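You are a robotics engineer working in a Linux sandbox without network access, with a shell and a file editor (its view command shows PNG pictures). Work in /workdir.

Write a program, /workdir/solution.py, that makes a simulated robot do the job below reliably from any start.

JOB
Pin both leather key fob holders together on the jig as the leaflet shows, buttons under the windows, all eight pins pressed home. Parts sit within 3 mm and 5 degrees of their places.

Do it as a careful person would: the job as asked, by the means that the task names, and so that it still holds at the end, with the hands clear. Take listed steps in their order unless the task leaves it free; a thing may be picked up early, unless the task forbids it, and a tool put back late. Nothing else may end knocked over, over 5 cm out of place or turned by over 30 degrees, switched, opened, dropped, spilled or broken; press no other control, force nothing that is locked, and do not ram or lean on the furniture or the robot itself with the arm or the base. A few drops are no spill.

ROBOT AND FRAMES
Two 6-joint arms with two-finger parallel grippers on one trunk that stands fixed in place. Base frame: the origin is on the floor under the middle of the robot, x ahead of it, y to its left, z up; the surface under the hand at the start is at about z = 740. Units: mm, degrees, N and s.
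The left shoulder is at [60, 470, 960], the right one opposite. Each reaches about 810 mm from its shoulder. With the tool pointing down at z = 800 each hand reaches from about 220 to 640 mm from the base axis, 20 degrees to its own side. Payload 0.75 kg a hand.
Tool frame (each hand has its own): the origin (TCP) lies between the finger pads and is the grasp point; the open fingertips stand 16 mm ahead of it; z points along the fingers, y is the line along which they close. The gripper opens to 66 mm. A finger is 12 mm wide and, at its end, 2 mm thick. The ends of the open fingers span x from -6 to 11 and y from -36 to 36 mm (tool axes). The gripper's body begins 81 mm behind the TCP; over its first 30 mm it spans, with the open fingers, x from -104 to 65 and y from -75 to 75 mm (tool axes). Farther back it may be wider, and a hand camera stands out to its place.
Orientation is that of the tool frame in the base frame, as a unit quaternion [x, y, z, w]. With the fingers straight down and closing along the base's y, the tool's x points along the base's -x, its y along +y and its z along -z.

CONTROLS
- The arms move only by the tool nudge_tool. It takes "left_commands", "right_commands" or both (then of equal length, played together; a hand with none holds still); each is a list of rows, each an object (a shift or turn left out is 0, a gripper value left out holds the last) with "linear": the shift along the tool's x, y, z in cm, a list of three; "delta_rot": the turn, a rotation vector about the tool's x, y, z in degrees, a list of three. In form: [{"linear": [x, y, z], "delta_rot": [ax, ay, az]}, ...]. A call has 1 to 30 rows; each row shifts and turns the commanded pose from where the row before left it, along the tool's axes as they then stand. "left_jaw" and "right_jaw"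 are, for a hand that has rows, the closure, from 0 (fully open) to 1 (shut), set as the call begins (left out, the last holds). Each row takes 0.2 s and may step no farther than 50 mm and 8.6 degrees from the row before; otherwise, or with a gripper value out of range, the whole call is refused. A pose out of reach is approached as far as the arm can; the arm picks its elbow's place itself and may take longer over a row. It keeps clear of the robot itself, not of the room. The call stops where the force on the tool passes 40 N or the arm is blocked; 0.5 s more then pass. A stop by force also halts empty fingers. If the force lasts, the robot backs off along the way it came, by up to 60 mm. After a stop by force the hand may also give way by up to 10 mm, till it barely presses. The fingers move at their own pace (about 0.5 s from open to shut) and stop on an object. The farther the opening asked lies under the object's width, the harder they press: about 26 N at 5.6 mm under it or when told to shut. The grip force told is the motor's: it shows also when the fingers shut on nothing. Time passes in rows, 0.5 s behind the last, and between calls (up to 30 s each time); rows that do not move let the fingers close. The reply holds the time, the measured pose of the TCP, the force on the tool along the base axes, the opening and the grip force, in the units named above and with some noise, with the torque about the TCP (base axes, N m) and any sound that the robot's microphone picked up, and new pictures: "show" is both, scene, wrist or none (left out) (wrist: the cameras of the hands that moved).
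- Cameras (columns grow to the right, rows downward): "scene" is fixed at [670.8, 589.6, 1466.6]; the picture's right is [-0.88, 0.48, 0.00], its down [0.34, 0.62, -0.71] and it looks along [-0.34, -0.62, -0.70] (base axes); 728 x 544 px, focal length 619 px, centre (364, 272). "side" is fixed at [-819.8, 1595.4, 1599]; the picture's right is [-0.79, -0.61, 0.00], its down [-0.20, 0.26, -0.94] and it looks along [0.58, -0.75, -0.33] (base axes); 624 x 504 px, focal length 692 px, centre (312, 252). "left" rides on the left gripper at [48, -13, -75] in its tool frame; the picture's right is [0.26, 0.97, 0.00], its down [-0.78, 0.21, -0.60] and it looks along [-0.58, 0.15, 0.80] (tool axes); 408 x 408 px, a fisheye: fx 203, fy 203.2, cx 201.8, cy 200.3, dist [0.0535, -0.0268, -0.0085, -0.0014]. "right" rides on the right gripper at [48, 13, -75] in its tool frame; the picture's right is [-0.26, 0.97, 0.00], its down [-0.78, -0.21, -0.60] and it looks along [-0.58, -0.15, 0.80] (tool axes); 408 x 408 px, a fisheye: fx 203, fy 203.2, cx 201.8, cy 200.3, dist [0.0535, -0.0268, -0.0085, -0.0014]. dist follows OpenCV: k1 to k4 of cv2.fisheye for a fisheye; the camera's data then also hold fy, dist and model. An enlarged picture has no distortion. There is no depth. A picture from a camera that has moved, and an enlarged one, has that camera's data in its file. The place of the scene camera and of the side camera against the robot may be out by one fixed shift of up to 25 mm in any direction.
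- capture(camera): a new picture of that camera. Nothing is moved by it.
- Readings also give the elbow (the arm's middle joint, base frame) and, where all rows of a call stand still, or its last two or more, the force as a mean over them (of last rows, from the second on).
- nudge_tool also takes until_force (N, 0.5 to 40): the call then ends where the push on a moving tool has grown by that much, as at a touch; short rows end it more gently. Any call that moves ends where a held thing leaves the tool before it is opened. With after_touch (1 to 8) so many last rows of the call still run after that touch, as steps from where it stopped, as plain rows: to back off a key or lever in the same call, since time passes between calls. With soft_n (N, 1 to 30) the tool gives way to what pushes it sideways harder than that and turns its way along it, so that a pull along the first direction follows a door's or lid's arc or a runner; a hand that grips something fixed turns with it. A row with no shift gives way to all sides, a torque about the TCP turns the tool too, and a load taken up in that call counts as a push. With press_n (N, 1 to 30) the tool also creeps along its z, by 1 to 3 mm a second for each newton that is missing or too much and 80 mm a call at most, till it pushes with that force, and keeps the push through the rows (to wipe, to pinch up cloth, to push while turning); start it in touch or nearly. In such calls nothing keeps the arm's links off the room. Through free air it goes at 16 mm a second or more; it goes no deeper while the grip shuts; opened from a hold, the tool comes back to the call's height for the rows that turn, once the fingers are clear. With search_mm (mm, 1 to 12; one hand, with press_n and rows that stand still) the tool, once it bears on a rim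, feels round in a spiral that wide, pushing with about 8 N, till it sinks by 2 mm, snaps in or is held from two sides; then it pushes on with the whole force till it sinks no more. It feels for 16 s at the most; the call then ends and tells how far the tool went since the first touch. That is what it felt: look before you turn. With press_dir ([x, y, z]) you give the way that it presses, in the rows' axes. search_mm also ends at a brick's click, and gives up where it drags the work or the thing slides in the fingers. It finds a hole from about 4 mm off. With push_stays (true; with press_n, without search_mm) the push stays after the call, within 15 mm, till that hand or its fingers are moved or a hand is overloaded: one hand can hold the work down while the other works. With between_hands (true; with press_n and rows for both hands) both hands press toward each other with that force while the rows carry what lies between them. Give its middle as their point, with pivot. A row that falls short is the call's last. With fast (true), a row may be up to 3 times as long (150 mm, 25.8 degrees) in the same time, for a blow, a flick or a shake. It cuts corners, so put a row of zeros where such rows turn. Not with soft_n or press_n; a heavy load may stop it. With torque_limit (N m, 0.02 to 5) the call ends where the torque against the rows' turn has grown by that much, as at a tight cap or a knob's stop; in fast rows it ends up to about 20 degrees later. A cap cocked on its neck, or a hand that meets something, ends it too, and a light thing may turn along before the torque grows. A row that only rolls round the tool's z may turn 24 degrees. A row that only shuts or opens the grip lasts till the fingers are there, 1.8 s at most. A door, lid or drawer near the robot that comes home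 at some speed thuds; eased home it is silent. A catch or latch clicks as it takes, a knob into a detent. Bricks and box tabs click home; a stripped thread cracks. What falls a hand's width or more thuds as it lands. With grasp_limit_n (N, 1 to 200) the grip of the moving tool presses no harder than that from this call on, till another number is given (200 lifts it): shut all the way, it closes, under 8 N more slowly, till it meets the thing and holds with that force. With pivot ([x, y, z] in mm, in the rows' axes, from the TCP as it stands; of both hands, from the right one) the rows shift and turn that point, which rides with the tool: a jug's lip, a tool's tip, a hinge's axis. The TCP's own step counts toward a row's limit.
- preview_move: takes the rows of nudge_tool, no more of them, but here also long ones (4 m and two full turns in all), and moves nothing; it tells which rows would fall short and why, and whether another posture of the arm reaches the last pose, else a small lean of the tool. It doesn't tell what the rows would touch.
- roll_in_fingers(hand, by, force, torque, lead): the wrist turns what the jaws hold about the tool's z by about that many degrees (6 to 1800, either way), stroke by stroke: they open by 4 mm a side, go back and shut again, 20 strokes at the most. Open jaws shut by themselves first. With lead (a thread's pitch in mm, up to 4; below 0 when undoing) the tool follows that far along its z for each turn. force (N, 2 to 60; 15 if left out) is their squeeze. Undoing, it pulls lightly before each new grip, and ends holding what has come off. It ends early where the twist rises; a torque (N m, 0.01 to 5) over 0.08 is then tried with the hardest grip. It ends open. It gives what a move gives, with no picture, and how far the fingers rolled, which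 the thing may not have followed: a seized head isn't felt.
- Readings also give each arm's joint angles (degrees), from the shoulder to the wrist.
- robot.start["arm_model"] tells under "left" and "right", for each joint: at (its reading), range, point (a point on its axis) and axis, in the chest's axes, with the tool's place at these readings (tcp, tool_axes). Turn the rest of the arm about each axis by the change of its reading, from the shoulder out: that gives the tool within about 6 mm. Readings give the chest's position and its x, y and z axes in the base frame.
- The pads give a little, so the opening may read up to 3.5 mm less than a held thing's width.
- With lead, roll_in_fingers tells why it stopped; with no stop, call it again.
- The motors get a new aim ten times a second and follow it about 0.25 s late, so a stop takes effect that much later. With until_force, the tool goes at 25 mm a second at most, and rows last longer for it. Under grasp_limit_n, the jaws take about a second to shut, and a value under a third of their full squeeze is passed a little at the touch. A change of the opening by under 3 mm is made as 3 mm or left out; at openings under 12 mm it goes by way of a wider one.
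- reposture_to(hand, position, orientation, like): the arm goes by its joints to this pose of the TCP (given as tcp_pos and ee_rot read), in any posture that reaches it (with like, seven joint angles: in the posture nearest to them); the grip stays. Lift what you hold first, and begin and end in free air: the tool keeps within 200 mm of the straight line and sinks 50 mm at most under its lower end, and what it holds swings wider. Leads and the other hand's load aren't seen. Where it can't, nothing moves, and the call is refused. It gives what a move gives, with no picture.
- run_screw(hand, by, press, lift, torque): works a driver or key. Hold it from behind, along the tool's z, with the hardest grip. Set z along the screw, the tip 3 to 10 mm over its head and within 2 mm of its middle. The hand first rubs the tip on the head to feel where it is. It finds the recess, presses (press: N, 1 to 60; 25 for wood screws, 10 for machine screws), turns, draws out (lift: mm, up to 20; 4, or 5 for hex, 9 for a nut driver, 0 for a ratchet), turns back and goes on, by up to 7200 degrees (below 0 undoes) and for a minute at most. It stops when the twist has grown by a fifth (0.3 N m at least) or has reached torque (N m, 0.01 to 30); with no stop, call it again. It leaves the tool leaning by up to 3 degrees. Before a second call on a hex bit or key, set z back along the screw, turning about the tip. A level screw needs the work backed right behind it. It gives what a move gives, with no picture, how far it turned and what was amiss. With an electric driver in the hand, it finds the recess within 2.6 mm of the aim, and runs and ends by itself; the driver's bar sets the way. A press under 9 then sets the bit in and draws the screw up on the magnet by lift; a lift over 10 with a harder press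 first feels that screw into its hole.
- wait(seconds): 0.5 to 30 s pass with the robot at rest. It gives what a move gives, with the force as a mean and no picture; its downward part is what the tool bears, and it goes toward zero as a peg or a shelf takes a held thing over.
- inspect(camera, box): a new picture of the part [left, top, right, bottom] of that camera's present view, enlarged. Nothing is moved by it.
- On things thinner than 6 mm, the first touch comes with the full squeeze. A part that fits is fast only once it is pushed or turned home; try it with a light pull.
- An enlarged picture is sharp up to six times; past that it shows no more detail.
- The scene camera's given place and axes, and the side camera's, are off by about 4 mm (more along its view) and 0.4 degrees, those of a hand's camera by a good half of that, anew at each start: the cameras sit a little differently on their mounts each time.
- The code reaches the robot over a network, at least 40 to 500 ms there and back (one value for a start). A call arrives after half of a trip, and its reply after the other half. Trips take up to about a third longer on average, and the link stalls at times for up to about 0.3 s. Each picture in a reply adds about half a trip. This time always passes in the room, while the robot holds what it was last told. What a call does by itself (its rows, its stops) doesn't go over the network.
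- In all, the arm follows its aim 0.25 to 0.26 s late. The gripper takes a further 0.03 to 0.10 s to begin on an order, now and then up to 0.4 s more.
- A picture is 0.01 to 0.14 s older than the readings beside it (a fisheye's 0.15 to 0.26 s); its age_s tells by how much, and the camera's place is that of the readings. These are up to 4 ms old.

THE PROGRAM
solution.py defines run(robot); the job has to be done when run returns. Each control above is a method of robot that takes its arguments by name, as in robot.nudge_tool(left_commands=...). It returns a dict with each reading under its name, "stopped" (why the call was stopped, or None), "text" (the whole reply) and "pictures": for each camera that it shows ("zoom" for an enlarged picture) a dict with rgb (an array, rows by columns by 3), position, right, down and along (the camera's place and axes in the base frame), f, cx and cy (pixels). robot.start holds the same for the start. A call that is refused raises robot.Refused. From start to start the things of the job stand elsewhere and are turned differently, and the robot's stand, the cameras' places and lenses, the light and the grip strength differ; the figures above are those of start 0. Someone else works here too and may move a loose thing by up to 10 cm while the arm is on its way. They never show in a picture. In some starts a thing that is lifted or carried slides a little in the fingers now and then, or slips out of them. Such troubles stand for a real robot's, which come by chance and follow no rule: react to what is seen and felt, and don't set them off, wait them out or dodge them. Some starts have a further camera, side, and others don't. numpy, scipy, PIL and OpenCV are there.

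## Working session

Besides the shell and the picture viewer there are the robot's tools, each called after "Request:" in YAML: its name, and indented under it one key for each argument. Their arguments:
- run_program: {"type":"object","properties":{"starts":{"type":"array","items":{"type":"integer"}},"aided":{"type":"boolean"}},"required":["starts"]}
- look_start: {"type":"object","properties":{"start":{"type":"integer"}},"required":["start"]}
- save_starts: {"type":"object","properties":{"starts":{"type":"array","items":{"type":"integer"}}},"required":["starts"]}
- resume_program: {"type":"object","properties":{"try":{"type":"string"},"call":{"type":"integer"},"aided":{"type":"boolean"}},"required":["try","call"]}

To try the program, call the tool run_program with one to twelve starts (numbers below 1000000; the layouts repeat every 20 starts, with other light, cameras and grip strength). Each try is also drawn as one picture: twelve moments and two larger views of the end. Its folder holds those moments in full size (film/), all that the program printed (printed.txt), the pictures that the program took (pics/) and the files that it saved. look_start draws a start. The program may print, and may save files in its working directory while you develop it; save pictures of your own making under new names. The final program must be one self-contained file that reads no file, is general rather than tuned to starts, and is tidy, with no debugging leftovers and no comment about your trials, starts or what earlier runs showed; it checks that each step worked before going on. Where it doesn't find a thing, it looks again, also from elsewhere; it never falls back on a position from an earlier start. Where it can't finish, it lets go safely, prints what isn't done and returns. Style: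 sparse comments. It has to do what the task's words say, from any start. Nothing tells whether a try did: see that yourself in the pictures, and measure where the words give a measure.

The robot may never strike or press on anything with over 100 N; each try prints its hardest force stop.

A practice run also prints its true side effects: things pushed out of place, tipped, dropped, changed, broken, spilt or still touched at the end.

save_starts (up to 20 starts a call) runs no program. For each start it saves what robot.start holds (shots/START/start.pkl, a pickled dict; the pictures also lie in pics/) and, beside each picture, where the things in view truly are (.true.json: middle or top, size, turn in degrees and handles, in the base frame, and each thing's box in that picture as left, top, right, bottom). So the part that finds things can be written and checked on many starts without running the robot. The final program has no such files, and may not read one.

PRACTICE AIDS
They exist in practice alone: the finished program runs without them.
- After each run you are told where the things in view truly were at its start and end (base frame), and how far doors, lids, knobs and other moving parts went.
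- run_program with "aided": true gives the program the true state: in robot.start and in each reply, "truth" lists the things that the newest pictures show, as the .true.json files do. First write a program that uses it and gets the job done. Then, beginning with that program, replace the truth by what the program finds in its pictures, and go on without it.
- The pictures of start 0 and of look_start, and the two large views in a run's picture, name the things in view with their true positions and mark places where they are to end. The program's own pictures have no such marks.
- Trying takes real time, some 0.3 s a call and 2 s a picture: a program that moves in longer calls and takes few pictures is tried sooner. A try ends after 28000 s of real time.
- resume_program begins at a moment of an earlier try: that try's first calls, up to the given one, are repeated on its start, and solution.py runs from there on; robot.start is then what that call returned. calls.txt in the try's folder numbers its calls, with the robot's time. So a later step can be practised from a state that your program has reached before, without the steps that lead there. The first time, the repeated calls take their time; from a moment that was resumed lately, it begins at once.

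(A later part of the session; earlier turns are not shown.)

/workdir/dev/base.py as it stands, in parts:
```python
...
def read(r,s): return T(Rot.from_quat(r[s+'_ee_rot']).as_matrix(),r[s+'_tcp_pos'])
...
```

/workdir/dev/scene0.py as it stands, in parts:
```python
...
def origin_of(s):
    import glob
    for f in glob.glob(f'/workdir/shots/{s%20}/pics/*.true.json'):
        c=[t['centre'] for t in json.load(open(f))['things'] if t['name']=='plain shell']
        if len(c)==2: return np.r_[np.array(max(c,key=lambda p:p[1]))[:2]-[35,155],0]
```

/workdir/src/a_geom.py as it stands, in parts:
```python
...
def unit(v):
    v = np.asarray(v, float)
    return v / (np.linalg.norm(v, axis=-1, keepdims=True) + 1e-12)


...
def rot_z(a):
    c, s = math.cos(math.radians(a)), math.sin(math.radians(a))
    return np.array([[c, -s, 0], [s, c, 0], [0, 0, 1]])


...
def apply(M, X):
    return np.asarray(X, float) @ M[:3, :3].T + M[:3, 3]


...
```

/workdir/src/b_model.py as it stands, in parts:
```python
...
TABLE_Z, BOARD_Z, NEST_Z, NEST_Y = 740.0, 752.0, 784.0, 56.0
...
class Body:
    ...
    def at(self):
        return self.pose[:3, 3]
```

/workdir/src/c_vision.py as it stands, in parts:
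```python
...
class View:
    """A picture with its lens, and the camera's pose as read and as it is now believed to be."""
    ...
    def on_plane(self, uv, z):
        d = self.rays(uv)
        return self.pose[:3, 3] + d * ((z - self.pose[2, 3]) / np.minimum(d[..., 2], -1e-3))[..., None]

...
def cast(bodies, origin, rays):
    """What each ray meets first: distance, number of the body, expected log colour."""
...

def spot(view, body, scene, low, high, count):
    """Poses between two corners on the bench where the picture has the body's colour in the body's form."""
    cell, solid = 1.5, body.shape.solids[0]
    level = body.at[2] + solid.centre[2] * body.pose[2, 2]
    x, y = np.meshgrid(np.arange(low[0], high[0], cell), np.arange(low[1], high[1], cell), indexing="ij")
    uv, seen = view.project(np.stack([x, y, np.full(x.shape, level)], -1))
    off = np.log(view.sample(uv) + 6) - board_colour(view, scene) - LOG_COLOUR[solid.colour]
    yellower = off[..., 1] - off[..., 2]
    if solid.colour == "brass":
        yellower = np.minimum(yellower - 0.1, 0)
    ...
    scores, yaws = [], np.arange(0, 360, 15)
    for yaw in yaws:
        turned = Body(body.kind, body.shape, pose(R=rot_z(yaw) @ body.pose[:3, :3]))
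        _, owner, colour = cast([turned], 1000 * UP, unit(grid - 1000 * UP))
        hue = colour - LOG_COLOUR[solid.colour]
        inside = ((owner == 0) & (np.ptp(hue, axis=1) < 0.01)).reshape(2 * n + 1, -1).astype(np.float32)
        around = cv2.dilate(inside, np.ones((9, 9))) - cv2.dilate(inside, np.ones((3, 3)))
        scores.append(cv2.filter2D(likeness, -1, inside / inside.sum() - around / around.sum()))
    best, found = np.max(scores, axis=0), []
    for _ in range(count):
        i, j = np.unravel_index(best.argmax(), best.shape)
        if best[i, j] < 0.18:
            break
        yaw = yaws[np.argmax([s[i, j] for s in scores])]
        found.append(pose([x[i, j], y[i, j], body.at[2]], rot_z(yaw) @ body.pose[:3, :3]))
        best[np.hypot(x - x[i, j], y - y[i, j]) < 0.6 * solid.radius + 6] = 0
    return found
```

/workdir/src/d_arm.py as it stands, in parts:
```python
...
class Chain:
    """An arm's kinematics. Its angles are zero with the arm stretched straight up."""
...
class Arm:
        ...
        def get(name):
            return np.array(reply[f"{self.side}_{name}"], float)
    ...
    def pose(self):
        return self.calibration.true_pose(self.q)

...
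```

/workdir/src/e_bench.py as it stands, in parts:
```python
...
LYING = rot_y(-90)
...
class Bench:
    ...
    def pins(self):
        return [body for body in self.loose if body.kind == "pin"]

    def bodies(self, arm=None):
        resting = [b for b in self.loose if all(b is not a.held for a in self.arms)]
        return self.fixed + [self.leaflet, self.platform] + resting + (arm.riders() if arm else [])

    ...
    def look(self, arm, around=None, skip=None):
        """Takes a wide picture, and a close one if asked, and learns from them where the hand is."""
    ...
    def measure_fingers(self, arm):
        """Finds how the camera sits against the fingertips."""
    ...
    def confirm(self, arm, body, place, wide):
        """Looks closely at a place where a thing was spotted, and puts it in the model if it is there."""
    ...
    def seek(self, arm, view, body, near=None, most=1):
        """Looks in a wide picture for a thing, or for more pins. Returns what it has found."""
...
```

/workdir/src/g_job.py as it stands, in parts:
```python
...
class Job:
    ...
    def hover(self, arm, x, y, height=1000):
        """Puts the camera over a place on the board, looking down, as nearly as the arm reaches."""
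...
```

```bash
cd /workdir && cat src/e_bench.py src/f_plan.py src/g_job.py
```

```text
# ---------------------------------------------------------------- what is where

class Trouble(Exception):
    """A step did not work out; it may be tried again."""


LEATHER = {1: "tan", -1: "green"}
REMOTE = {1: "black", -1: "blue"}
LAYERS = {"plain shell": 0.0, "remote": 6.9, "welt": FLANGE, "window shell": FLANGE + WELT}
LYING = rot_y(-90)


def corners_of(body, margin=0.0):
    points = np.vstack([solid.points for solid in body.shape.solids])
    return apply(body.pose, box(*zip(points.min(0) - margin, points.max(0) + margin)))


def sure(result, share=0.5, count=30):
    return result.share >= share and result.count >= count


class Bench:
    """The model of the bench, kept in step with what the cameras see."""

    def __init__(self, robot):
        self.robot = robot
        self.arms = [Arm(robot, "left"), Arm(robot, "right")]
        self.board = Body("board", board_shape(), pose())
        self.jig = Body("jig", jig_shape(), pose([-9, 0, NEST_Z]))
        self.fixed = [self.board, self.jig] + [Body("rack", rack_shape(), pose([-120, 279 * k, BOARD_Z])) for k in (1, -1)]
        self.leaflet = Body("leaflet", leaflet_shape(), pose([190, -70, TABLE_Z + 2]))
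        self.platform = Body("platform", platform_shape(), pose())
        self.parts = {}
        for k, colour in LEATHER.items():
            for kind, shape, y, z in (("plain shell", plain_shape(colour), 155, 765), ("welt", welt_shape(), 243, 759),
                                      ("window shell", window_shape(colour), 331, 759)):
                self.parts[kind, k] = Body(kind, shape, pose([35, k * y, z]), k)
        self.loose = list(self.parts.values())
        for k, colour in REMOTE.items():
            self.parts["remote", k] = Body("remote", remote_shape(colour), pose([0, 0, BOARD_Z + 8.9]), k)
        self.pin_shape = pin_shape()

    @property
    def pins(self):
        return [body for body in self.loose if body.kind == "pin"]

    def bodies(self, arm=None):
        resting = [b for b in self.loose if all(b is not a.held for a in self.arms)]
        return self.fixed + [self.leaflet, self.platform] + resting + (arm.riders() if arm else [])

    def place_of(self, kind, side):
        return self.jig.pose @ pose([0, side * NEST_Y, LAYERS[kind]])

    def floor_under(self, point, skip=None):
        bodies = [b for b in self.bodies() if b is not skip and b.kind != "pin"]
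        return 1100 - cast(bodies, np.r_[point[:2], 1100.0], -UP[None])[0][0]

    # ---- pictures

    def picture(self, arm, around=None):
        """A new picture from the hand: the whole of it, or enlarged around some points."""
        if around is None:
            view = View(self.robot.capture(camera=arm.side)["pictures"][arm.side])
        else:
            arm.lens.pose = arm.pose @ arm.camera
            uv = arm.lens.project(around)[0]
            half = np.clip(np.ptp(uv, axis=0).max() / 2, 34, 150)
            middle = np.clip((uv.min(0) + uv.max(0)) / 2, half, arm.lens.size - half)
            box = [int(v) for v in (*(middle - half), *(middle + half))]
            view = View(self.robot.inspect(camera=arm.side, box=box)["pictures"]["zoom"])
        arm.note_pose(view.read @ inv(arm.camera_as_read))
        view.pose = arm.pose @ arm.camera
        return view

    def look(self, arm, around=None, skip=None):
        """Takes a wide picture, and a close one if asked, and learns from them where the hand is."""
        marks = [b for b in self.bodies() if b in self.fixed or (b.kind in LAYERS and b is not skip)]
        views = [self.picture(arm)]
        self.register(arm, views, marks)
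        if around is not None:
            views.append(self.picture(arm, around() if callable(around) else around))
        return views

    def register(self, arm, views, marks):
        calibration = arm.calibration
        for doubt in (0.7, 4, 10):
            calibration.doubt(doubt)
            scene, T = self.bodies(arm), arm.pose
            for view in views:
                view.pose = T @ arm.camera
            result = fit_camera(views, marks, scene, T[:3, 3], calibration.spread(arm.q), 4, arm.riders())
            if sure(result, 0.45, 60):
                calibration.learn(arm.q, views[0].pose @ inv(arm.camera), result.information)
                return
        raise Trouble(f"the {arm.side} camera can't make out the bench")

    def measure_fingers(self, arm):
        """Finds how the camera sits against the fingertips."""
        tips = apply(arm.pose, box((-8, 14), (-40, 40), (2, 18)))
        view = self.picture(arm, tips)
        scene, T = self.bodies(arm), arm.pose
        result = fit_camera([view], arm.fingers, scene, view.pose[:3, 3].copy(), spread_of(2.5, 0.25), 4)
        if not sure(result, 0.5, 80):
            raise Trouble(f"the {arm.side} camera can't make out its fingers")
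        arm.camera = inv(T) @ view.pose

    # ---- finding things

    def find_kit(self, view):
        """Finds the board with its kit in a picture, wherever it lies in front of the robot."""
        kit, best = self.fixed + self.loose, (Fit(), view.read)
        starts = [(x, y, 0) for x in range(380, 661, 40) for y in range(-160, 161, 40)]
        for start in sorted(starts, key=lambda p: math.dist(p, (500, -40, 0))):
            view.pose = shifted(view.read, -np.array(start))
            result = fit_camera([view], kit, kit, self.jig.at, spread_of([20, 20, 12], [0.5, 0.5, 3]), 4)
            if result.count > best[0].count:
                best = result, view.pose
            if sure(result, 0.6, 200):
                break
        if not sure(best[0], 0.4, 150):
            return False
        M = view.read @ inv(best[1])
        M = pose([*apply(M, BOARD_Z * UP)[:2], 0], rot_z(yaw_of(M)))
        for body in kit + [self.leaflet]:
            body.pose = M @ body.pose
        view.pose = M @ best[1]
        return True

    def find_leaflet(self, views):
        tries = []
        for x in (160, 195, 230):
            for y in range(-200, 121, 64):
                self.leaflet.pose = self.board.pose @ pose([x, y, TABLE_Z + 2])
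                spread = spread_of([18, 30, 0.1], [0.01, 0.01, 5])
                tries.append((fit_body(views, self.leaflet, self.bodies(), spread).count, self.leaflet.pose))
        self.leaflet.pose = max(tries, key=lambda t: t[0])[1]

    def refit(self, arm, views, body, shift, angle, rounds=3):
        """Fits a thing that lies about, within the freedom that its lying leaves it."""
        if body.kind == "pin":
            axis = body.pose[:3, 2]
            level = abs(axis[2]) < 0.05
            spread = spread_of([shift, shift, 0.4 if level else 1], [1 if level else 4] * 2 + [angle])
        else:
            spread = spread_of([shift, shift, 0.3 + 0.1 * shift], [0.3 + 0.1 * angle] * 2 + [angle])
        return fit_body(views, body, self.bodies(arm), spread, rounds)

    def guesses(self, body, place, view):
        """The ways in which a thing spotted at this place may be lying."""
        eye = view.pose[:3, 3]
        ray = unit(place[:3, 3] - eye)
        rise = {"pin": PIN_RADIUS, "remote": 8.9, "plain shell": 4.5}.get(body.kind, 0.0)
        levels = {round(self.floor_under(place[:3, 3] + [dx, dy, 0], body)) for dx in (-9, 9) for dy in (-9, 9)}
        if body.kind not in ("pin", "remote"):
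            levels.add(765 - rise if body.kind == "plain shell" else 759)
        for level in levels:
            at = eye + ray * (level + rise - eye[2]) / ray[2]
            for half_turn in (0, 180):
                R = rot_z(half_turn) @ place[:3, :3]
                yield pose(at + (5 * R[:, 2] if half_turn and body.kind == "pin" else 0), R)
                if body.kind == "pin" and len(levels) > 1:
                    yield pose(at + UP, turn(25 * np.cross(UP, R[:, 2])) @ R)
            if body.kind == "pin":
                yield pose(at, rot_y(180))

    def confirm(self, arm, body, place, wide):
        """Looks closely at a place where a thing was spotted, and puts it in the model if it is there."""
        before, body.pose = body.pose, place
        radius = np.linalg.norm(corners_of(body) - body.at, axis=1).max()
        view = self.picture(arm, body.at + radius * np.vstack([np.eye(3), -np.eye(3)]))
        tries = []
        for body.pose in self.guesses(body, place, wide):
            result = self.refit(arm, [view], body, 3, 9, 4)
            tries.append((result.count * result.share, result, body.pose))
        _, result, body.pose = max(tries, key=lambda t: t[0])
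        twin = any(b is not body and b.kind == body.kind and math.dist(b.at, body.at) < 9 for b in self.loose)
        if twin or not sure(result, 0.5, 25):
            body.pose = before
            return False
        if body not in self.loose:
            self.loose.append(body)
        return True

    def seek(self, arm, view, body, near=None, most=1):
        """Looks in a wide picture for a thing, or for more pins. Returns what it has found."""
        low, high = self.board.at[:2] + [[-250, -520], [260, 520]] if near is None else near[:2] + [[-130], [130]]
        rest = {"pin": 756, "remote": BOARD_Z + 8.9}.get(body.kind, body.at[2])
        probe = Body(body.kind, body.shape, pose([0, 0, rest], LYING if body.kind == "pin" else None))
        scene, eye, found = self.bodies(arm), view.pose[:3, 3], []
        others = [b for b in scene if b is not body]
        for place in spot(view, probe, scene, low, high, 14 if body.kind == "pin" else 3):
            ray = unit(place[:3, 3] - eye)
            first = others[cast(others, eye, ray[None])[1][0]]
            known = any(np.linalg.norm(np.cross(p.at - eye, ray)) < 10 for p in self.pins if p is not body)
            if first.kind in ("finger", "palm", "platform", "leaflet") or (known and body.kind == "pin"):
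                continue
            if self.confirm(arm, body, place, view):
                found.append(body)
                if len(found) == most:
                    break
                body = Body("pin", self.pin_shape, pose())
        return found


# ---------------------------------------------------------------- keeping clear, and choosing grasps

MARGINS = np.array([1, 2, 3, 5, 8, 12, 18, 26])


def skin_of(shape):
    """Points over a part of the hand, closer together near the fingertips, each with its margin's number."""
    points = []
    for solid in shape.solids:
        for corner in solid.points[ConvexHull(solid.points).simplices]:
            n = int(np.ptp(corner, axis=0).max() / 1.5) + 1
            a, b = np.triu_indices(n + 1)
            points.append(np.column_stack([a, b - a, n - b]) / n @ corner)
    points = np.vstack(points)
    level = np.searchsorted(MARGINS, np.minimum(0.4 + 0.06 * np.linalg.norm(points - PAD, axis=1), 8))
    cells = np.column_stack([np.floor(points / (1.2 + 1.3 * MARGINS[level])[:, None]), level])
    order = np.argsort(-np.linalg.norm(points - points.mean(0), axis=1))
    keep = order[np.unique(cells[order], axis=0, return_index=True)[1]]
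    return points[keep], level[keep]


class Terrain:
    """The height of whatever stands at each place, grown by a range of margins."""
    CORNER, SIZE = np.array([0, -700]), (900, 1400)
    skins = {}

    def __init__(self, bodies):
        height = np.full(self.SIZE, TABLE_Z, np.float32)
        hulls = [apply(b.pose, points) for b in bodies for points in b.shape.bulk or [s.points for s in b.shape.solids]]
        for hull in sorted(hulls, key=lambda h: h[:, 2].max()):
            edge = cv2.convexHull(np.rint((hull[:, :2] - self.CORNER)[:, ::-1]).astype(np.int32))
            cv2.fillConvexPoly(height, edge, float(hull[:, 2].max()))
        self.grown = [height]
        for step in np.diff(MARGINS, prepend=0):
            self.grown.append(cv2.dilate(self.grown[-1], cv2.getStructuringElement(cv2.MORPH_ELLIPSE, (2 * step + 1,) * 2)))
        self.grown = np.array(self.grown[1:])

    def above(self, points, level):
        cell = np.clip(np.rint(points[..., :2] - self.CORNER).astype(int), 0, np.array(self.SIZE) - 1)
        return points[..., 2] - self.grown[level, cell[..., 0], cell[..., 1]]

    def clearance(self, arm, T, opening, wider=0, load=()):
        """How far the hand at each pose may sink before it comes within its margins of something."""
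        for body in arm.fingers + [arm.palm]:
            if body not in self.skins:
                self.skins[body] = skin_of(body.shape)
        parts = [(self.skins[f][0] + [0, f.side * opening / 2, 0], self.skins[f][1]) for f in arm.fingers]
        parts += [self.skins[arm.palm], (np.reshape(load, (-1, 3)), np.full(len(load), 2))]
        points, level = (np.concatenate(a) for a in zip(*parts))
        gaps = [self.above(points @ np.swapaxes(M[:, :3, :3], 1, 2) + M[:, None, :3, 3], np.minimum(level + wider, 7))
                for M in np.array_split(T, len(T) // 300 + 1)]
        return (np.vstack(gaps) - 0.6 * MARGINS[level]).min(1)


def travel(bench, arm, q, **options):
    """Goes to these joint angles, lifting the arm at its shoulder wherever the way is not clear."""
    terrain = Terrain(bench.bodies())
    load = apply(inv(arm.pose), corners_of(arm.riders()[-1])) if arm.held else ()
    steps = np.array([arm.q] + arm.line(arm.q, q, 30))
    ends = np.array([arm.calibration.true_pose(p) for p in steps])
    reach = np.linalg.norm(ends[:, :2, 3] - arm.chain.shoulder[:2], axis=1)
    clear = terrain.clearance(arm, ends, 66 if not arm.held else arm.gap, 3, load)
    lift = np.degrees(np.maximum(22 - clear, 0) / reach)
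    lift = np.maximum.reduce([lift, np.r_[lift[1:], 0], np.r_[0, lift[:-1]]])
    if len(steps) <= 3 and clear.min() > 5:
        lift *= 0
    steps[:, 1] -= lift
    path = list(steps[int(lift[0] == 0):]) + [q] * bool(lift[-1])
    if arm.follow(path, **options):
        raise Trouble(f"the {arm.side} arm was stopped on its way")


# ---------------------------------------------------------------- the job

class Job:
    def __init__(self, robot):
        self.robot, self.bench = robot, Bench(robot)
        self.active = None

    def park(self, arm):
        q = arm.chain.inverse(pose([340, arm.sign * 470, 1010], tool_axes(0, 10, -90 * arm.sign)))
        travel(self.bench, arm, q)

    def use(self, arm):
        """One arm works at a time; the other waits at its side."""
        if self.active not in (None, arm):
            self.park(self.active)
        self.active = arm

    def hover(self, arm, x, y, height=1000):
        """Puts the camera over a place on the board, looking down, as nearly as the arm reaches."""
        self.use(arm)
        eye = apply(self.bench.board.pose, [x, y, height])
        out = eye[:2] - arm.chain.shoulder[:2]
        for short in range(0, 400, 20):
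            R = tool_axes(math.degrees(math.atan2(out[1], out[0])) + 35 * arm.sign, 35, 180)
            q = arm.calibration.joints_for(pose(eye - np.r_[short * unit(out), 0] - R @ arm.camera[:3, 3], R))
            if arm.chain.room(q) > 8:
                break
        travel(self.bench, arm, q, still=2, opening=66)

    def survey(self):
        bench = self.bench
        for arm in bench.arms:
            q = arm.chain.inverse(pose([340, arm.sign * 470, 1040], tool_axes(0, 10, -90 * arm.sign)))
            arm.follow([q], opening=66)
        scene = View(self.robot.capture(camera="scene")["pictures"]["scene"])
        if not bench.find_kit(scene):
            raise Trouble("the kit was not found")
        bench.find_leaflet([scene])
        for arm in bench.arms:
            for n, (x, y) in enumerate(((-70, 290), (-70, 80), (90, 90), (90, 300))):
                self.hover(arm, x, arm.sign * y)
                view = bench.look(arm)[0]
                if n == 0:
                    bench.measure_fingers(arm)
                    view = bench.look(arm)[0]
                for side in REMOTE:
                    if bench.parts["remote", side] not in bench.loose:
                        bench.seek(arm, view, bench.parts["remote", side])
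                if len(bench.pins) < 8:
                    bench.seek(arm, view, Body("pin", bench.pin_shape, pose()), most=8 - len(bench.pins))
```

```bash
cd /workdir && cat dev/mk.sh dev/x.sh dev/hooks.py dev/e_survey.py dev/mont.py dev/dbg.py dev/scene0.py
```

```text
#!/bin/bash
# build solution.py from the src modules plus an experiment
cd /workdir; cat src/[a-${UPTO:-z}]_*.py "$@" > solution.py; python -c "import ast;ast.parse(open('solution.py').read())"
#!/bin/bash
# run a dev script on top of the src modules
cd /workdir; f=$(mktemp /tmp/x_XXXX.py); cat src/[a-${UPTO:-z}]_*.py dev/dbg.py dev/scene0.py "$1" > $f; shift; python $f "$@"; rm $f


# ==== dev hooks
import pickle, time, traceback, functools
np.set_printoptions(precision=2,suppress=True,linewidth=220)
_out=open('dbg.txt','w'); _n=[0]; JOB=[None]; _calls=[0]; _t=[0]
def P(*a): print('[%d %.0f]'%(_calls[0],_t[0]),*[round(float(x),2) if isinstance(x,(float,np.floating)) else x for x in a],file=_out,flush=True)
def overlay(v,bodies,scene,spacing=3):
    e=Edges(v,bodies,scene,3,spacing); im=v.rgb.astype(np.uint8).copy()
    if len(e):
        ok=((e.peaks>0.25)&(np.abs(e.places)<1.5)).any(1)
        for p,o in zip(e.uv,ok): cv2.circle(im,(int(round((p[0]-.5)*16)),int(round((p[1]-.5)*16))),11,(0,255,255) if o else (255,0,0),-1,cv2.LINE_AA,4)
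    return im
def save(tag,v,bodies,scene):
    _n[0]+=1; f='o%03d_%s.jpg'%(_n[0],tag); cv2.imwrite(f,overlay(v,bodies,scene)[...,::-1]); return f
def rel(b):
    M=inv(JOB[0].bench.board.pose)@b.pose
    if b.kind=='pin': return '%s at %s head %.0f pitch %.1f'%(b,M[:3,3],np.degrees(np.arctan2(-M[1,2],-M[0,2])),np.degrees(np.arcsin(-M[2,2])))
    return '%s at %s rot %s'%(b,M[:3,3],turn_of(M[:3,:3]))
def hook(cls,name):
    def deco(f):
        old=getattr(cls,name); setattr(cls,name,lambda *a,**k:f(old,*a,**k)); return f
    return deco
@hook(Bench,'register')
def _(old,self,arm,views,marks):
    T=arm.pose
    try: old(self,arm,views,marks)
    except Trouble: P('REGISTER FAILED',save('regfail',views[0],marks,self.bodies(arm))); raise
    P('  reg',arm.side,gap_between(T,arm.pose),'%.2f/%d'%(_last[0].share,_last[0].count),save('reg',views[0],marks,self.bodies(arm)))
_last=[None]; _fit=fit
def fit(*a,**k):
    _last[0]=_fit(*a,**k); return _last[0]
@hook(Bench,'picture')
def _(old,self,arm,around=None):
    _pic[0]=old(self,arm,around); return _pic[0]
_pic=[None]
@hook(Bench,'measure_fingers')
def _(old,self,arm):
    try: old(self,arm)
    finally: P('fingers',gap_between(arm.camera_as_read,arm.camera),'%.2f/%d'%(_last[0].share,_last[0].count),save('fing',_pic[0],arm.fingers,self.bodies(arm)))
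@hook(Bench,'confirm')
def _(old,self,arm,body,place,wide):
    ok=old(self,arm,body,place,wide); sc=self.bodies(arm)
    r=fit_body([_pic[0]],body,sc,spread_of(.001,.001),1) if ok else Fit()
    P(' confirm',ok,rel(body) if ok else '%s %s'%(body,place[:3,3]-self.board.at),'%.2f/%d'%(r.share,r.count),save('conf',_pic[0],[body] if ok else [self.board],sc)); return ok
class Spy:
    def __init__(s,r): s.r=r; s.start=r.start; s.Refused=r.Refused; s.truth=r.start.get('truth')
    def __getattr__(s,n):
        def f(**k):
            r=getattr(s.r,n)(**k); _calls[0]+=1; _t[0]=r.get('t',_t[0])
            if r.get('truth'): s.truth=r['truth']
            extra=[l for l in r['text'].split('\n') if not l.startswith(('left','right','chest','t:','stops so far')) and n=='nudge_tool']
            if extra or r.get('stopped'): P('  !!',r.get('stopped'),extra)
            return r
        return f
def run(robot):
    job=JOB[0]=Job(Spy(robot)); t=time.process_time()
    try: job.survey()
    except Exception: P(traceback.format_exc())
    b=job.bench
    for a in b.arms: P(a.calibration.x)
    P('FOUND',len(b.pins),[str(x) for x in b.loose if x.kind=='remote'],'cpu',time.process_time()-t,'board',b.board.at,'leaflet',rel(b.leaflet))
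    pickle.dump(dict(board=b.board.pose,leaflet=b.leaflet.pose,loose=[(x.kind,x.side,x.pose) for x in b.loose],cal=[(a.calibration.x,a.calibration.P,a.camera) for a in b.arms]),open('state.pkl','wb'))
import sys
from PIL import Image
def mont(files,out,cols=3,size=None):
    ims=[Image.open(f).convert('RGB') if isinstance(f,str) else Image.fromarray(f) for f in files]
    if size: ims=[i.resize((int(i.width*size/max(i.size)),int(i.height*size/max(i.size))),Image.LANCZOS) for i in ims]
    w=max(i.width for i in ims);h=max(i.height for i in ims)
    M=Image.new('RGB',(w*min(cols,len(ims)),h*((len(ims)+cols-1)//cols)))
    for j,i in enumerate(ims): M.paste(i,((j%cols)*w,(j//cols)*h))
    M.save(out)
if __name__=='__main__':
    mont(sys.argv[3:],'/tmp/a.png',int(sys.argv[1]),int(sys.argv[2]) or None)
import pickle, json, time, sys, glob, os
np.set_printoptions(precision=2,suppress=True,linewidth=200)
sys.path.insert(0,'/workdir/dev')
from mont import mont
def overlay(v,bodies,scene,scale=1,spacing=3):
    e=Edges(v,bodies,scene,3,spacing); im=cv2.resize(v.rgb.astype(np.uint8),None,fx=scale,fy=scale,interpolation=cv2.INTER_CUBIC)
    if len(e):
        ok=((e.peaks>0.25)&(np.abs(e.places)<1.5)).any(1)
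        for p,o in zip(e.uv,ok): cv2.circle(im,(int(round((p[0]*scale-.5)*16)),int(round((p[1]*scale-.5)*16))),14,(0,255,255) if o else (255,0,0),-1,cv2.LINE_AA,4)
    return im
def scene0(O=np.array([470,-35,0.])):
    B=lambda n,s,x,y,z:Body(n,s,pose(O+[x,y,z]))
    sc=[B('board',board_shape(),0,0,0),B('jig',jig_shape(),-9,0,NEST_Z)]
    for sg,c in((1,'tan'),(-1,'green')):
        sc+=[B('rack',rack_shape(),-120,sg*279,BOARD_Z),B('plain',plain_shape(c),35,sg*155,765),B('welt',welt_shape(),35,sg*243,759),B('window',window_shape(c),35,sg*331,759)]
    return sc
def origin_of(s):
    import glob
    for f in glob.glob(f'/workdir/shots/{s%20}/pics/*.true.json'):
        c=[t['centre'] for t in json.load(open(f))['things'] if t['name']=='plain shell']
        if len(c)==2: return np.r_[np.array(max(c,key=lambda p:p[1]))[:2]-[35,155],0]
```

View /workdir/start0/pics/000_scene.png

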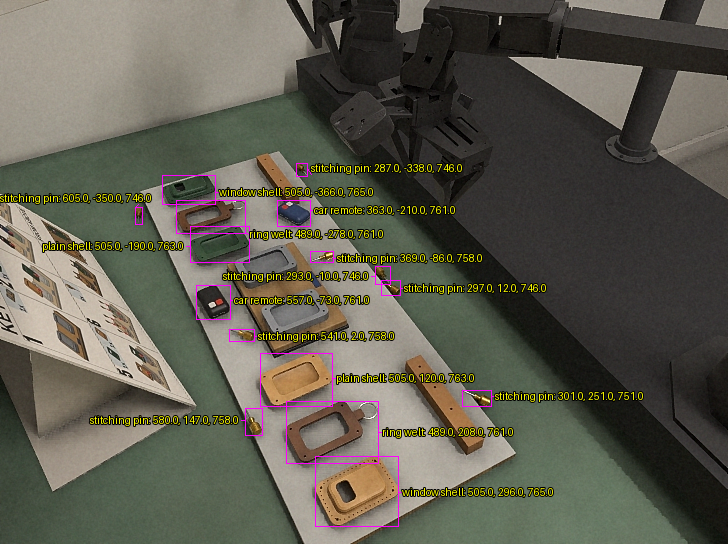

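```bash
cd /workdir && ls runs runs/011* shots/0 shots/0/pics && cat runs/011*/dbg.txt | cut -c1-200 && python - <<'E'
import json,glob
f=glob.glob('shots/0/pics/*scene*.true.json')[0]
d=json.load(open(f)); print(d.keys())
for t in d['things']: print(t)
E
```

```text
runs:
002_start5
003_start0
004_start0
005_start0
006_start19
006_start4
006_start8
007_start0
008_start21
009_start0
009_start21
010_start22
011_start0

runs/011_start0:
calls.txt
dbg.txt
film
film.png
o001_reg.jpg
o002_fing.jpg
o003_reg.jpg
o004_conf.jpg
o005_conf.jpg
o006_conf.jpg
o007_conf.jpg
o008_conf.jpg
o009_conf.jpg
o010_conf.jpg
o011_conf.jpg
o012_conf.jpg
o013_conf.jpg
o014_conf.jpg
o015_conf.jpg
o016_conf.jpg
o017_conf.jpg
o018_reg.jpg
o019_conf.jpg
o020_conf.jpg
o021_conf.jpg
o022_conf.jpg
o023_conf.jpg
o024_conf.jpg
o025_conf.jpg
o026_reg.jpg
o027_conf.jpg
o028_reg.jpg
o029_conf.jpg
o030_conf.jpg
o031_conf.jpg
o032_conf.jpg
o033_conf.jpg
o034_conf.jpg
o035_conf.jpg
o036_conf.jpg
o037_conf.jpg
o038_conf.jpg
o039_conf.jpg
o040_reg.jpg
o041_fing.jpg
o042_reg.jpg
o043_conf.jpg
o044_conf.jpg
o045_conf.jpg
o046_conf.jpg
o047_reg.jpg
o048_conf.jpg
o049_conf.jpg
o050_conf.jpg
o051_conf.jpg
o052_reg.jpg
o053_conf.jpg
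o054_conf.jpg
o055_reg.jpg
o056_conf.jpg
o057_conf.jpg
pics
printed.txt
solution.py
state.pkl

shots/0:
pics
start.pkl

shots/0/pics:
000_left.json
000_left.png
000_left.true.json
000_right.json
000_right.png
000_right.true.json
000_scene.json
000_scene.png
000_scene.true.json
000_side.json
000_side.png
000_side.true.json
[6 16]   reg left [ 4.23 -5.97 -1.74 -5.95  1.39  3.53] 0.88/600 o001_reg.jpg
[7 16] fingers [ 1.14 -0.14  0.99 -0.08 -0.02 -0.04] 0.97/101 o002_fing.jpg
[8 16]   reg left [-0.97 -0.06  0.03  0.05  0.11 -0.  ] 0.88/617 o003_reg.jpg
[9 16]  confirm False brass pin [129.5 480.5 756. ] 0.00/0 o004_conf.jpg
[10 16]  confirm False brass pin [ -2.5 462.5 756. ] 0.00/0 o005_conf.jpg
[11 16]  confirm False brass pin [-14.5 513.5 756. ] 0.00/0 o006_conf.jpg
[12 16]  confirm False brass pin [ 26.  468.5 756. ] 0.00/0 o007_conf.jpg
[13 16]  confirm False brass pin [120.5 488.  756. ] 0.00/0 o008_conf.jpg
[14 16]  confirm False brass pin [122.  471.5 756. ] 0.00/0 o009_conf.jpg
[15 16]  confirm False brass pin [  2. 452. 756.] 0.00/0 o010_conf.jpg
[16 16]  confirm False brass pin [ -4. 482. 756.] 0.00/0 o011_conf.jpg
[17 16]  confirm False brass pin [ 30.5 479.  756. ] 0.00/0 o012_conf.jpg
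[18 16]  confirm False brass pin [ 36.5 464.  756. ] 0.00/0 o013_conf.jpg
[19 16]  confirm False brass pin [ -4. 509. 756.] 0.00/0 o014_conf.jpg
[20 16]  confirm False brass pin [ 51.5 462.5 756. ] 0.00/0 o015_conf.jpg
[21 16]  confirm False brass pin [ 74.  453.5 756. ] 0.00/0 o016_conf.jpg
[22 16]  confirm False brass pin [  6.5 486.5 756. ] 0.00/0 o017_conf.jpg
[24 24]   reg left [ 4.73 -0.09  0.18  0.05 -0.17  0.02] 0.83/648 o018_reg.jpg
[25 24]  confirm True black remote at [ 87.67 -38.71 760.74] rot [ 0.3  -0.23 93.84] 0.82/157 o019_conf.jpg
[26 24]  confirm True blue remote at [-107.11 -174.85  760.89] rot [ -0.12  -0.11 -69.01] 0.78/114 o020_conf.jpg
[27 24]  confirm True brass pin at [-176.94   60.77  746.08] head -73 pitch -0.1 0.83/75 o021_conf.jpg
[28 24]  confirm True brass pin at [-177.11   11.25  746.08] head 89 pitch 0.0 0.83/71 o022_conf.jpg
[29 24]  confirm False brass pin [-167.5   50.   756. ] 0.00/0 o023_conf.jpg
[30 24]  confirm True brass pin at [ 62.83  48.28 758.09] head -52 pitch -0.1 0.84/67 o024_conf.jpg
[31 24]  confirm False brass pin [-169.    24.5  756. ] 0.00/0 o025_conf.jpg
[33 30]   reg left [-1.38  2.6  -0.76 -0.12  0.18 -0.08] 0.88/405 o026_reg.jpg
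[34 30]  confirm True brass pin at [-114.67  -50.21  758.1 ] head 0 pitch 0.0 0.62/38 o027_conf.jpg
[36 33]   reg left [-0.73 -0.86 -0.71  0.03  0.17 -0.1 ] 0.89/362 o028_reg.jpg
[37 33]  confirm False brass pin [138.5 489.5 756. ] 0.00/0 o029_conf.jpg
[38 33]  confirm False brass pin [132.5 479.  756. ] 0.00/0 o030_conf.jpg
[39 33]  confirm False brass pin [ 51.5 483.5 756. ] 0.00/0 o031_conf.jpg
[40 33]  confirm False brass pin [ 72.5 467.  756. ] 0.00/0 o032_conf.jpg
[41 33]  confirm False brass pin [ 80. 458. 756.] 0.00/0 o033_conf.jpg
[42 33]  confirm False brass pin [ 90.5 450.5 756. ] 0.00/0 o034_conf.jpg
[43 33]  confirm False brass pin [107. 440. 756.] 0.00/0 o035_conf.jpg
[44 33]  confirm False brass pin [125.  468.5 756. ] 0.00/0 o036_conf.jpg
[45 33]  confirm True brass pin at [109.6  196.05 758.04] head -88 pitch -0.1 0.87/69 o037_conf.jpg
[46 33]  confirm False brass pin [ 51.5 501.5 756. ] 0.00/0 o038_conf.jpg
[47 33]  confirm False brass pin [119. 458. 756.] 0.00/0 o039_conf.jpg
[52 54]   reg right [  7.4  -11.34  -1.25   3.15   0.98  -1.55] 0.88/498 o040_reg.jpg
[53 54] fingers [ 1.77 -3.53 -0.8   0.13 -0.02 -0.  ] 0.96/95 o041_fing.jpg
[54 54]   reg right [-1.1  -2.51 -1.33 -0.28  0.23 -0.14] 0.87/510 o042_reg.jpg
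[55 54]  confirm True brass pin at [-183.23 -316.5   746.06] head 89 pitch -0.2 0.77/64 o043_conf.jpg
[56 54]  confirm True brass pin at [ 132.67 -329.23  746.1 ] head 80 pitch 0.0 0.70/47 o044_conf.jpg
[57 54]  confirm False brass pin [-175.  -305.5  756. ] 0.00/0 o045_conf.jpg
[58 54]  confirm False brass pin [ 125.  -314.5  756. ] 0.00/0 o046_conf.jpg
[60 59]   reg right [ 4.09 -3.01  0.04 -0.11  0.18 -0.  ] 0.85/699 o047_reg.jpg
[61 59]  confirm False brass pin [ 96.5 419.  756. ] 0.00/0 o048_conf.jpg
[62 59]  confirm False brass pin [107.  423.5 756. ] 0.00/0 o049_conf.jpg
[63 59]  confirm False brass pin [ 86.  414.5 756. ] 0.00/0 o050_conf.jpg
[64 59]  confirm False brass pin [-104.5  -49.   756. ] 0.00/0 o051_conf.jpg
[66 63]   reg right [-0.25 -3.55 -0.72  0.05  0.18  0.26] 0.88/429 o052_reg.jpg
[67 63]  confirm False brass pin [ 99.5 420.5 756. ] 0.00/0 o053_conf.jpg
[68 63]  confirm False brass pin [108.5 413.  756. ] 0.00/0 o054_conf.jpg
[70 66]   reg right [-0.88 -0.82 -1.45 -0.23  0.21  0.01] 0.73/360 o055_reg.jpg
[71 66]  confirm False brass pin [-167.5 -305.5  756. ] 0.00/0 o056_conf.jpg
[72 66]  confirm False brass pin [ 134.  -317.5  756. ] 0.00/0 o057_conf.jpg
[72 66] [-0.    0.    0.   -0.    0.    0.    0.87  0.01 -0.41 -3.7  -2.25 -2.02  0.    0.05 -0.35  0.37  0.09 -0.    2.6   1.11 -1.57 -0.22 -0.42  0.1  -0.2  -0.21 -0.08]
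[72 66] [ -0.01   0.07   0.06  -0.03   0.08  -0.06  -0.81  -0.23  -0.55   3.2   -1.45  -0.45   0.    -0.18   1.06   0.38   0.16  -0.    10.78 -14.71   0.69  -0.5    0.33  -0.63   0.25  -0.03  -0.01]
[72 66] FOUND 7 ['black remote', 'blue remote'] cpu 10.95 board [482.29 -42.65   0.  ] leaflet paper leaflet at [200.3  -91.34 742.  ] rot [ 0.   -0.    9.89]
dict_keys(['time_s', 'things'])
{'name': 'plain shell', 'centre': [505.0, 120.0, 763.0], 'size': [88.0, 58.0, 9.0], 'yaw': 0.0, 'tilt': 0, 'foot_top_z': [759.0, 767.0], 'box': [260, 353, 332, 406]}
{'name': 'car remote', 'centre': [557.0, -73.0, 761.0], 'size': [58.0, 35.0, 19.0], 'yaw': 94.0, 'tilt': 0, 'foot_top_z': [752.0, 771.0], 'box': [196, 285, 230, 319]}
{'name': 'ring welt', 'centre': [489.0, 208.0, 761.0], 'size': [121.0, 58.0, 5.0], 'yaw': 0.0, 'tilt': 0, 'foot_top_z': [759.0, 764.0], 'box': [286, 401, 378, 463]}
{'name': 'window shell', 'centre': [505.0, 296.0, 765.0], 'size': [88.0, 58.0, 12.0], 'yaw': 0.0, 'tilt': 0, 'foot_top_z': [759.0, 771.0], 'box': [315, 456, 398, 526]}
{'name': 'plain shell', 'centre': [505.0, -190.0, 763.0], 'size': [88.0, 58.0, 9.0], 'yaw': 0.0, 'tilt': 0, 'foot_top_z': [759.0, 767.0], 'box': [190, 226, 249, 262]}
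{'name': 'car remote', 'centre': [363.0, -210.0, 761.0], 'size': [58.0, 35.0, 19.0], 'yaw': -68.0, 'tilt': 0, 'foot_top_z': [752.0, 771.0], 'box': [277, 200, 310, 226]}
{'name': 'ring welt', 'centre': [489.0, -278.0, 761.0], 'size': [121.0, 58.0, 5.0], 'yaw': 0.0, 'tilt': 0, 'foot_top_z': [759.0, 764.0], 'box': [176, 200, 245, 233]}
{'name': 'window shell', 'centre': [505.0, -366.0, 765.0], 'size': [88.0, 58.0, 12.0], 'yaw': 0.0, 'tilt': 0, 'foot_top_z': [759.0, 771.0], 'box': [162, 175, 215, 204]}
{'name': 'stitching pin', 'centre': [293.0, -10.0, 746.0], 'size': [12.0, 12.0, 41.0], 'yaw': 180.0, 'tilt': 90, 'foot_top_z': [738.0, 753.0], 'box': [375, 266, 390, 284]}
{'name': 'stitching pin', 'centre': [301.0, 251.0, 751.0], 'size': [12.0, 12.0, 41.0], 'yaw': -159.0, 'tilt': 106, 'foot_top_z': [738.0, 765.0], 'box': [462, 390, 491, 406]}
{'name': 'stitching pin', 'centre': [580.0, 147.0, 758.0], 'size': [12.0, 12.0, 41.0], 'yaw': 2.0, 'tilt': 90, 'foot_top_z': [750.0, 765.0], 'box': [245, 408, 262, 435]}
{'name': 'stitching pin', 'centre': [297.0, 12.0, 746.0], 'size': [12.0, 12.0, 41.0], 'yaw': -163.0, 'tilt': 90, 'foot_top_z': [738.0, 753.0], 'box': [381, 280, 400, 295]}
{'name': 'stitching pin', 'centre': [541.0, 2.0, 758.0], 'size': [12.0, 12.0, 41.0], 'yaw': 38.0, 'tilt': 90, 'foot_top_z': [750.0, 765.0], 'box': [229, 329, 254, 341]}
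{'name': 'stitching pin', 'centre': [369.0, -86.0, 758.0], 'size': [12.0, 12.0, 41.0], 'yaw': -91.0, 'tilt': 90, 'foot_top_z': [750.0, 765.0], 'box': [310, 251, 333, 262]}
{'name': 'stitching pin', 'centre': [605.0, -350.0, 746.0], 'size': [12.0, 12.0, 41.0], 'yaw': 79.0, 'tilt': 90, 'foot_top_z': [740.0, 752.0], 'box': [135, 207, 142, 224]}
{'name': 'stitching pin', 'centre': [287.0, -338.0, 746.0], 'size': [12.0, 12.0, 41.0], 'yaw': 180.0, 'tilt': 90, 'foot_top_z': [737.0, 754.0], 'box': [296, 163, 307, 176]}
```

```bash
cd /workdir/runs/011_start0 && python ../../dev/mont.py 4 408 o003_reg.jpg o018_reg.jpg o026_reg.jpg o028_reg.jpg o042_reg.jpg o047_reg.jpg o052_reg.jpg o055_reg.jpg
```

```text
(no output)
```

View /tmp/a.png

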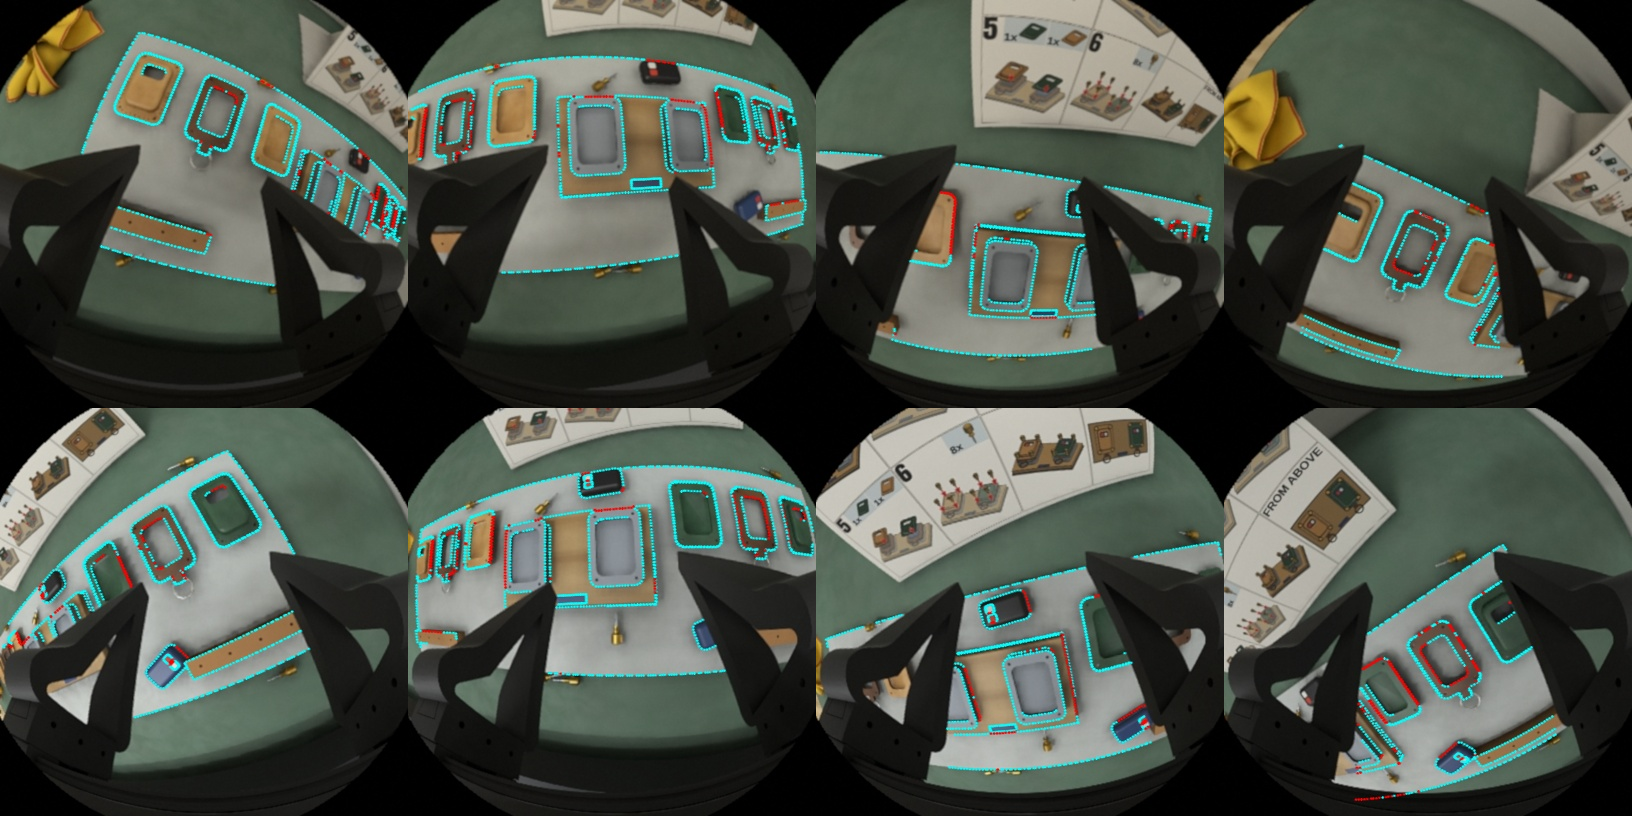

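```bash
cd /workdir && cat > /tmp/t.py <<'E'
import pickle
for s in (0,):
    st=pickle.load(open(f'shots/{s}/start.pkl','rb'))
    v=View(st['pictures']['scene'])
    print(v.on_plane(np.array([[150,133],[10,163],[290,98]],float),740))
    print(st['arm_model']['left']['range'], Chain(st,'left').lengths, Chain(st,'left').low, Chain(st,'left').high)
for s in range(20): print(s,origin_of(s),end='; ')
E
dev/x.sh /tmp/t.py; cat runs/011_start0/printed.txt | head -20; tail -3 runs/011_start0/calls.txt | cut -c1-300
```

```text
[[ 524.84 -645.59  740.  ]
 [ 802.89 -669.75  740.  ]
 [ 200.29 -639.07  740.  ]]
[[-175.0, 175.0], [-104.0, 70.0], [0.0, 0.0], [2.0, 178.0], [-175.0, 175.0], [-105.0, 126.0], [-175.0, 175.0]] [np.float64(305.86031125335643), np.float64(299.9814994295482), 199.72884118223885] [-175.    -92.78   14.   -175.      6.   -175.  ] [175.    81.22 166.78 175.   126.   175.  ]
0 [470. -35.   0.]; 1 [470. -35.   0.]; 2 [520. -35.   0.]; 3 [470. -35.   0.]; 4 [470. -35.   0.]; 5 [470. -35.   0.]; 6 [470. -35.   0.]; 7 [520. -85.   0.]; 8 [470. -35.   0.]; 9 [470. -85.   0.]; 10 [470. -35.   0.]; 11 [470. -35.   0.]; 12 [470. -85.   0.]; 13 [570. -35.   0.]; 14 [520. -85.   0.]; 15 [470. -85.   0.]; 16 [520. -35.   0.]; 17 [520. -35.   0.]; 18 [470. -35.   0.]; 19 [470. -35.   0.]; 70 66.6 s capture
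71 67.1 s inspect
72 67.4 s inspect
```

```bash
cd /workdir && python - <<'E'
import re
p='src/c_vision.py'; s=open(p).read()
s=s.replace('''def spot(view, body, scene, low, high, count):
    """Poses between two corners on the bench where the picture has the body's colour in the body's form."""''','''def spot(view, body, scene, low, high):
    """Poses between two corners on the bench where the picture has the body's colour in the body's form."""''')
s=s.replace('''    best, found = np.max(scores, axis=0), []
    for _ in range(count):
        i, j = np.unravel_index(best.argmax(), best.shape)
        if best[i, j] < 0.18:
            break
        yaw = yaws[np.argmax([s[i, j] for s in scores])]
        found.append(pose([x[i, j], y[i, j], body.at[2]], rot_z(yaw) @ body.pose[:3, :3]))
        best[np.hypot(x - x[i, j], y - y[i, j]) < 0.6 * solid.radius + 6] = 0
    return found
''','''    best = np.max(scores, axis=0)
    if solid.colour == "brass":
        too_wide = cv2.blur(likeness, (25, 25)) > 0.3
        best[cv2.dilate(too_wide.astype(np.uint8), np.ones((31, 31))) > 0] *= 0.3
    while best.max() > 0.18:
        i, j = np.unravel_index(best.argmax(), best.shape)
        yaw = yaws[np.argmax([s[i, j] for s in scores])]
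        yield pose([x[i, j], y[i, j], body.at[2]], rot_z(yaw) @ body.pose[:3, :3])
        best[np.hypot(x - x[i, j], y - y[i, j]) < 0.6 * solid.radius + 5] = 0
''')
open(p,'w').write(s)
p='src/e_bench.py'; s=open(p).read()
a=s.index('    def seek(')
s=s[:a]+'''    def seek(self, arm, view, body, most=1):
        """Looks in a wide picture for a thing that is not in the model, or for more pins."""
        rest = {"pin": 752, "remote": BOARD_Z + 8.9, "plain shell": 760}.get(body.kind, 755)
        probe = Body(body.kind, body.shape, pose([0, 0, rest], LYING if body.kind == "pin" else None))
        scene, eye, misses = self.bodies(arm), view.pose[:3, 3], 0
        for place in spot(view, probe, scene, *(self.board.at[:2] + [[-260, -520], [260, 520]])):
            ray = unit(place[:3, 3] - eye)
            first = scene[cast(scene, eye, ray[None])[1][0]]
            taken = [apply(b.pose, [0, 0, z]) for b in self.loose if b.kind == body.kind for z in (0, -8, -16)]
            if first.kind in ("finger", "palm", "platform", "leaflet") or ray[2] > -0.55:
                continue
            if any(np.linalg.norm(np.cross(p - eye, ray)) < 8 for p in taken):
                continue
            if self.confirm(arm, body, place, view):
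                body, most = Body("pin", self.pin_shape, pose()), most - 1
            else:
                misses += 1
            if most == 0 or misses == (5 if probe.kind == "pin" else 2):
                return

    @property
    def missing(self):
        return [body for body in self.parts.values() if body not in self.loose]

    def seek_missing(self, arm, view):
        for body in self.missing:
            self.seek(arm, view, body)
        if len(self.pins) < 8:
            self.seek(arm, view, Body("pin", self.pin_shape, pose()), 8 - len(self.pins))
'''
open(p,'w').write(s)
p='src/g_job.py'; s=open(p).read()
a=s.index('        for arm in bench.arms:\n            for n, (x, y)')
s=s[:a]+'''        for arm in bench.arms:
            for n, (x, y) in enumerate(((0, 290), (0, 80), (-170, 80), (-170, 290))):
                self.hover(arm, x, arm.sign * y)
                view = bench.look(arm)[0]
                if n == 0:
                    bench.measure_fingers(arm)
                    view = bench.look(arm)[0]
                bench.seek_missing(arm, view)
        bench.platform.pose = pose(np.mean([arm.calibration.x[18:21] for arm in bench.arms], axis=0))
        for arm in bench.arms[::-1]:
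            for x, y in ((-100, 190), (-100, 0), (110, 0), (110, 190), (110, 360), (-100, 380)):
                if bench.missing or len(bench.pins) < 8:
                    self.hover(arm, x, arm.sign * y, 960)
                    bench.seek_missing(arm, bench.look(arm)[0])
'''
open(p,'w').write(s)
E
dev/mk.sh dev/hooks.py dev/e_survey.py
```

```text
(no output)
```

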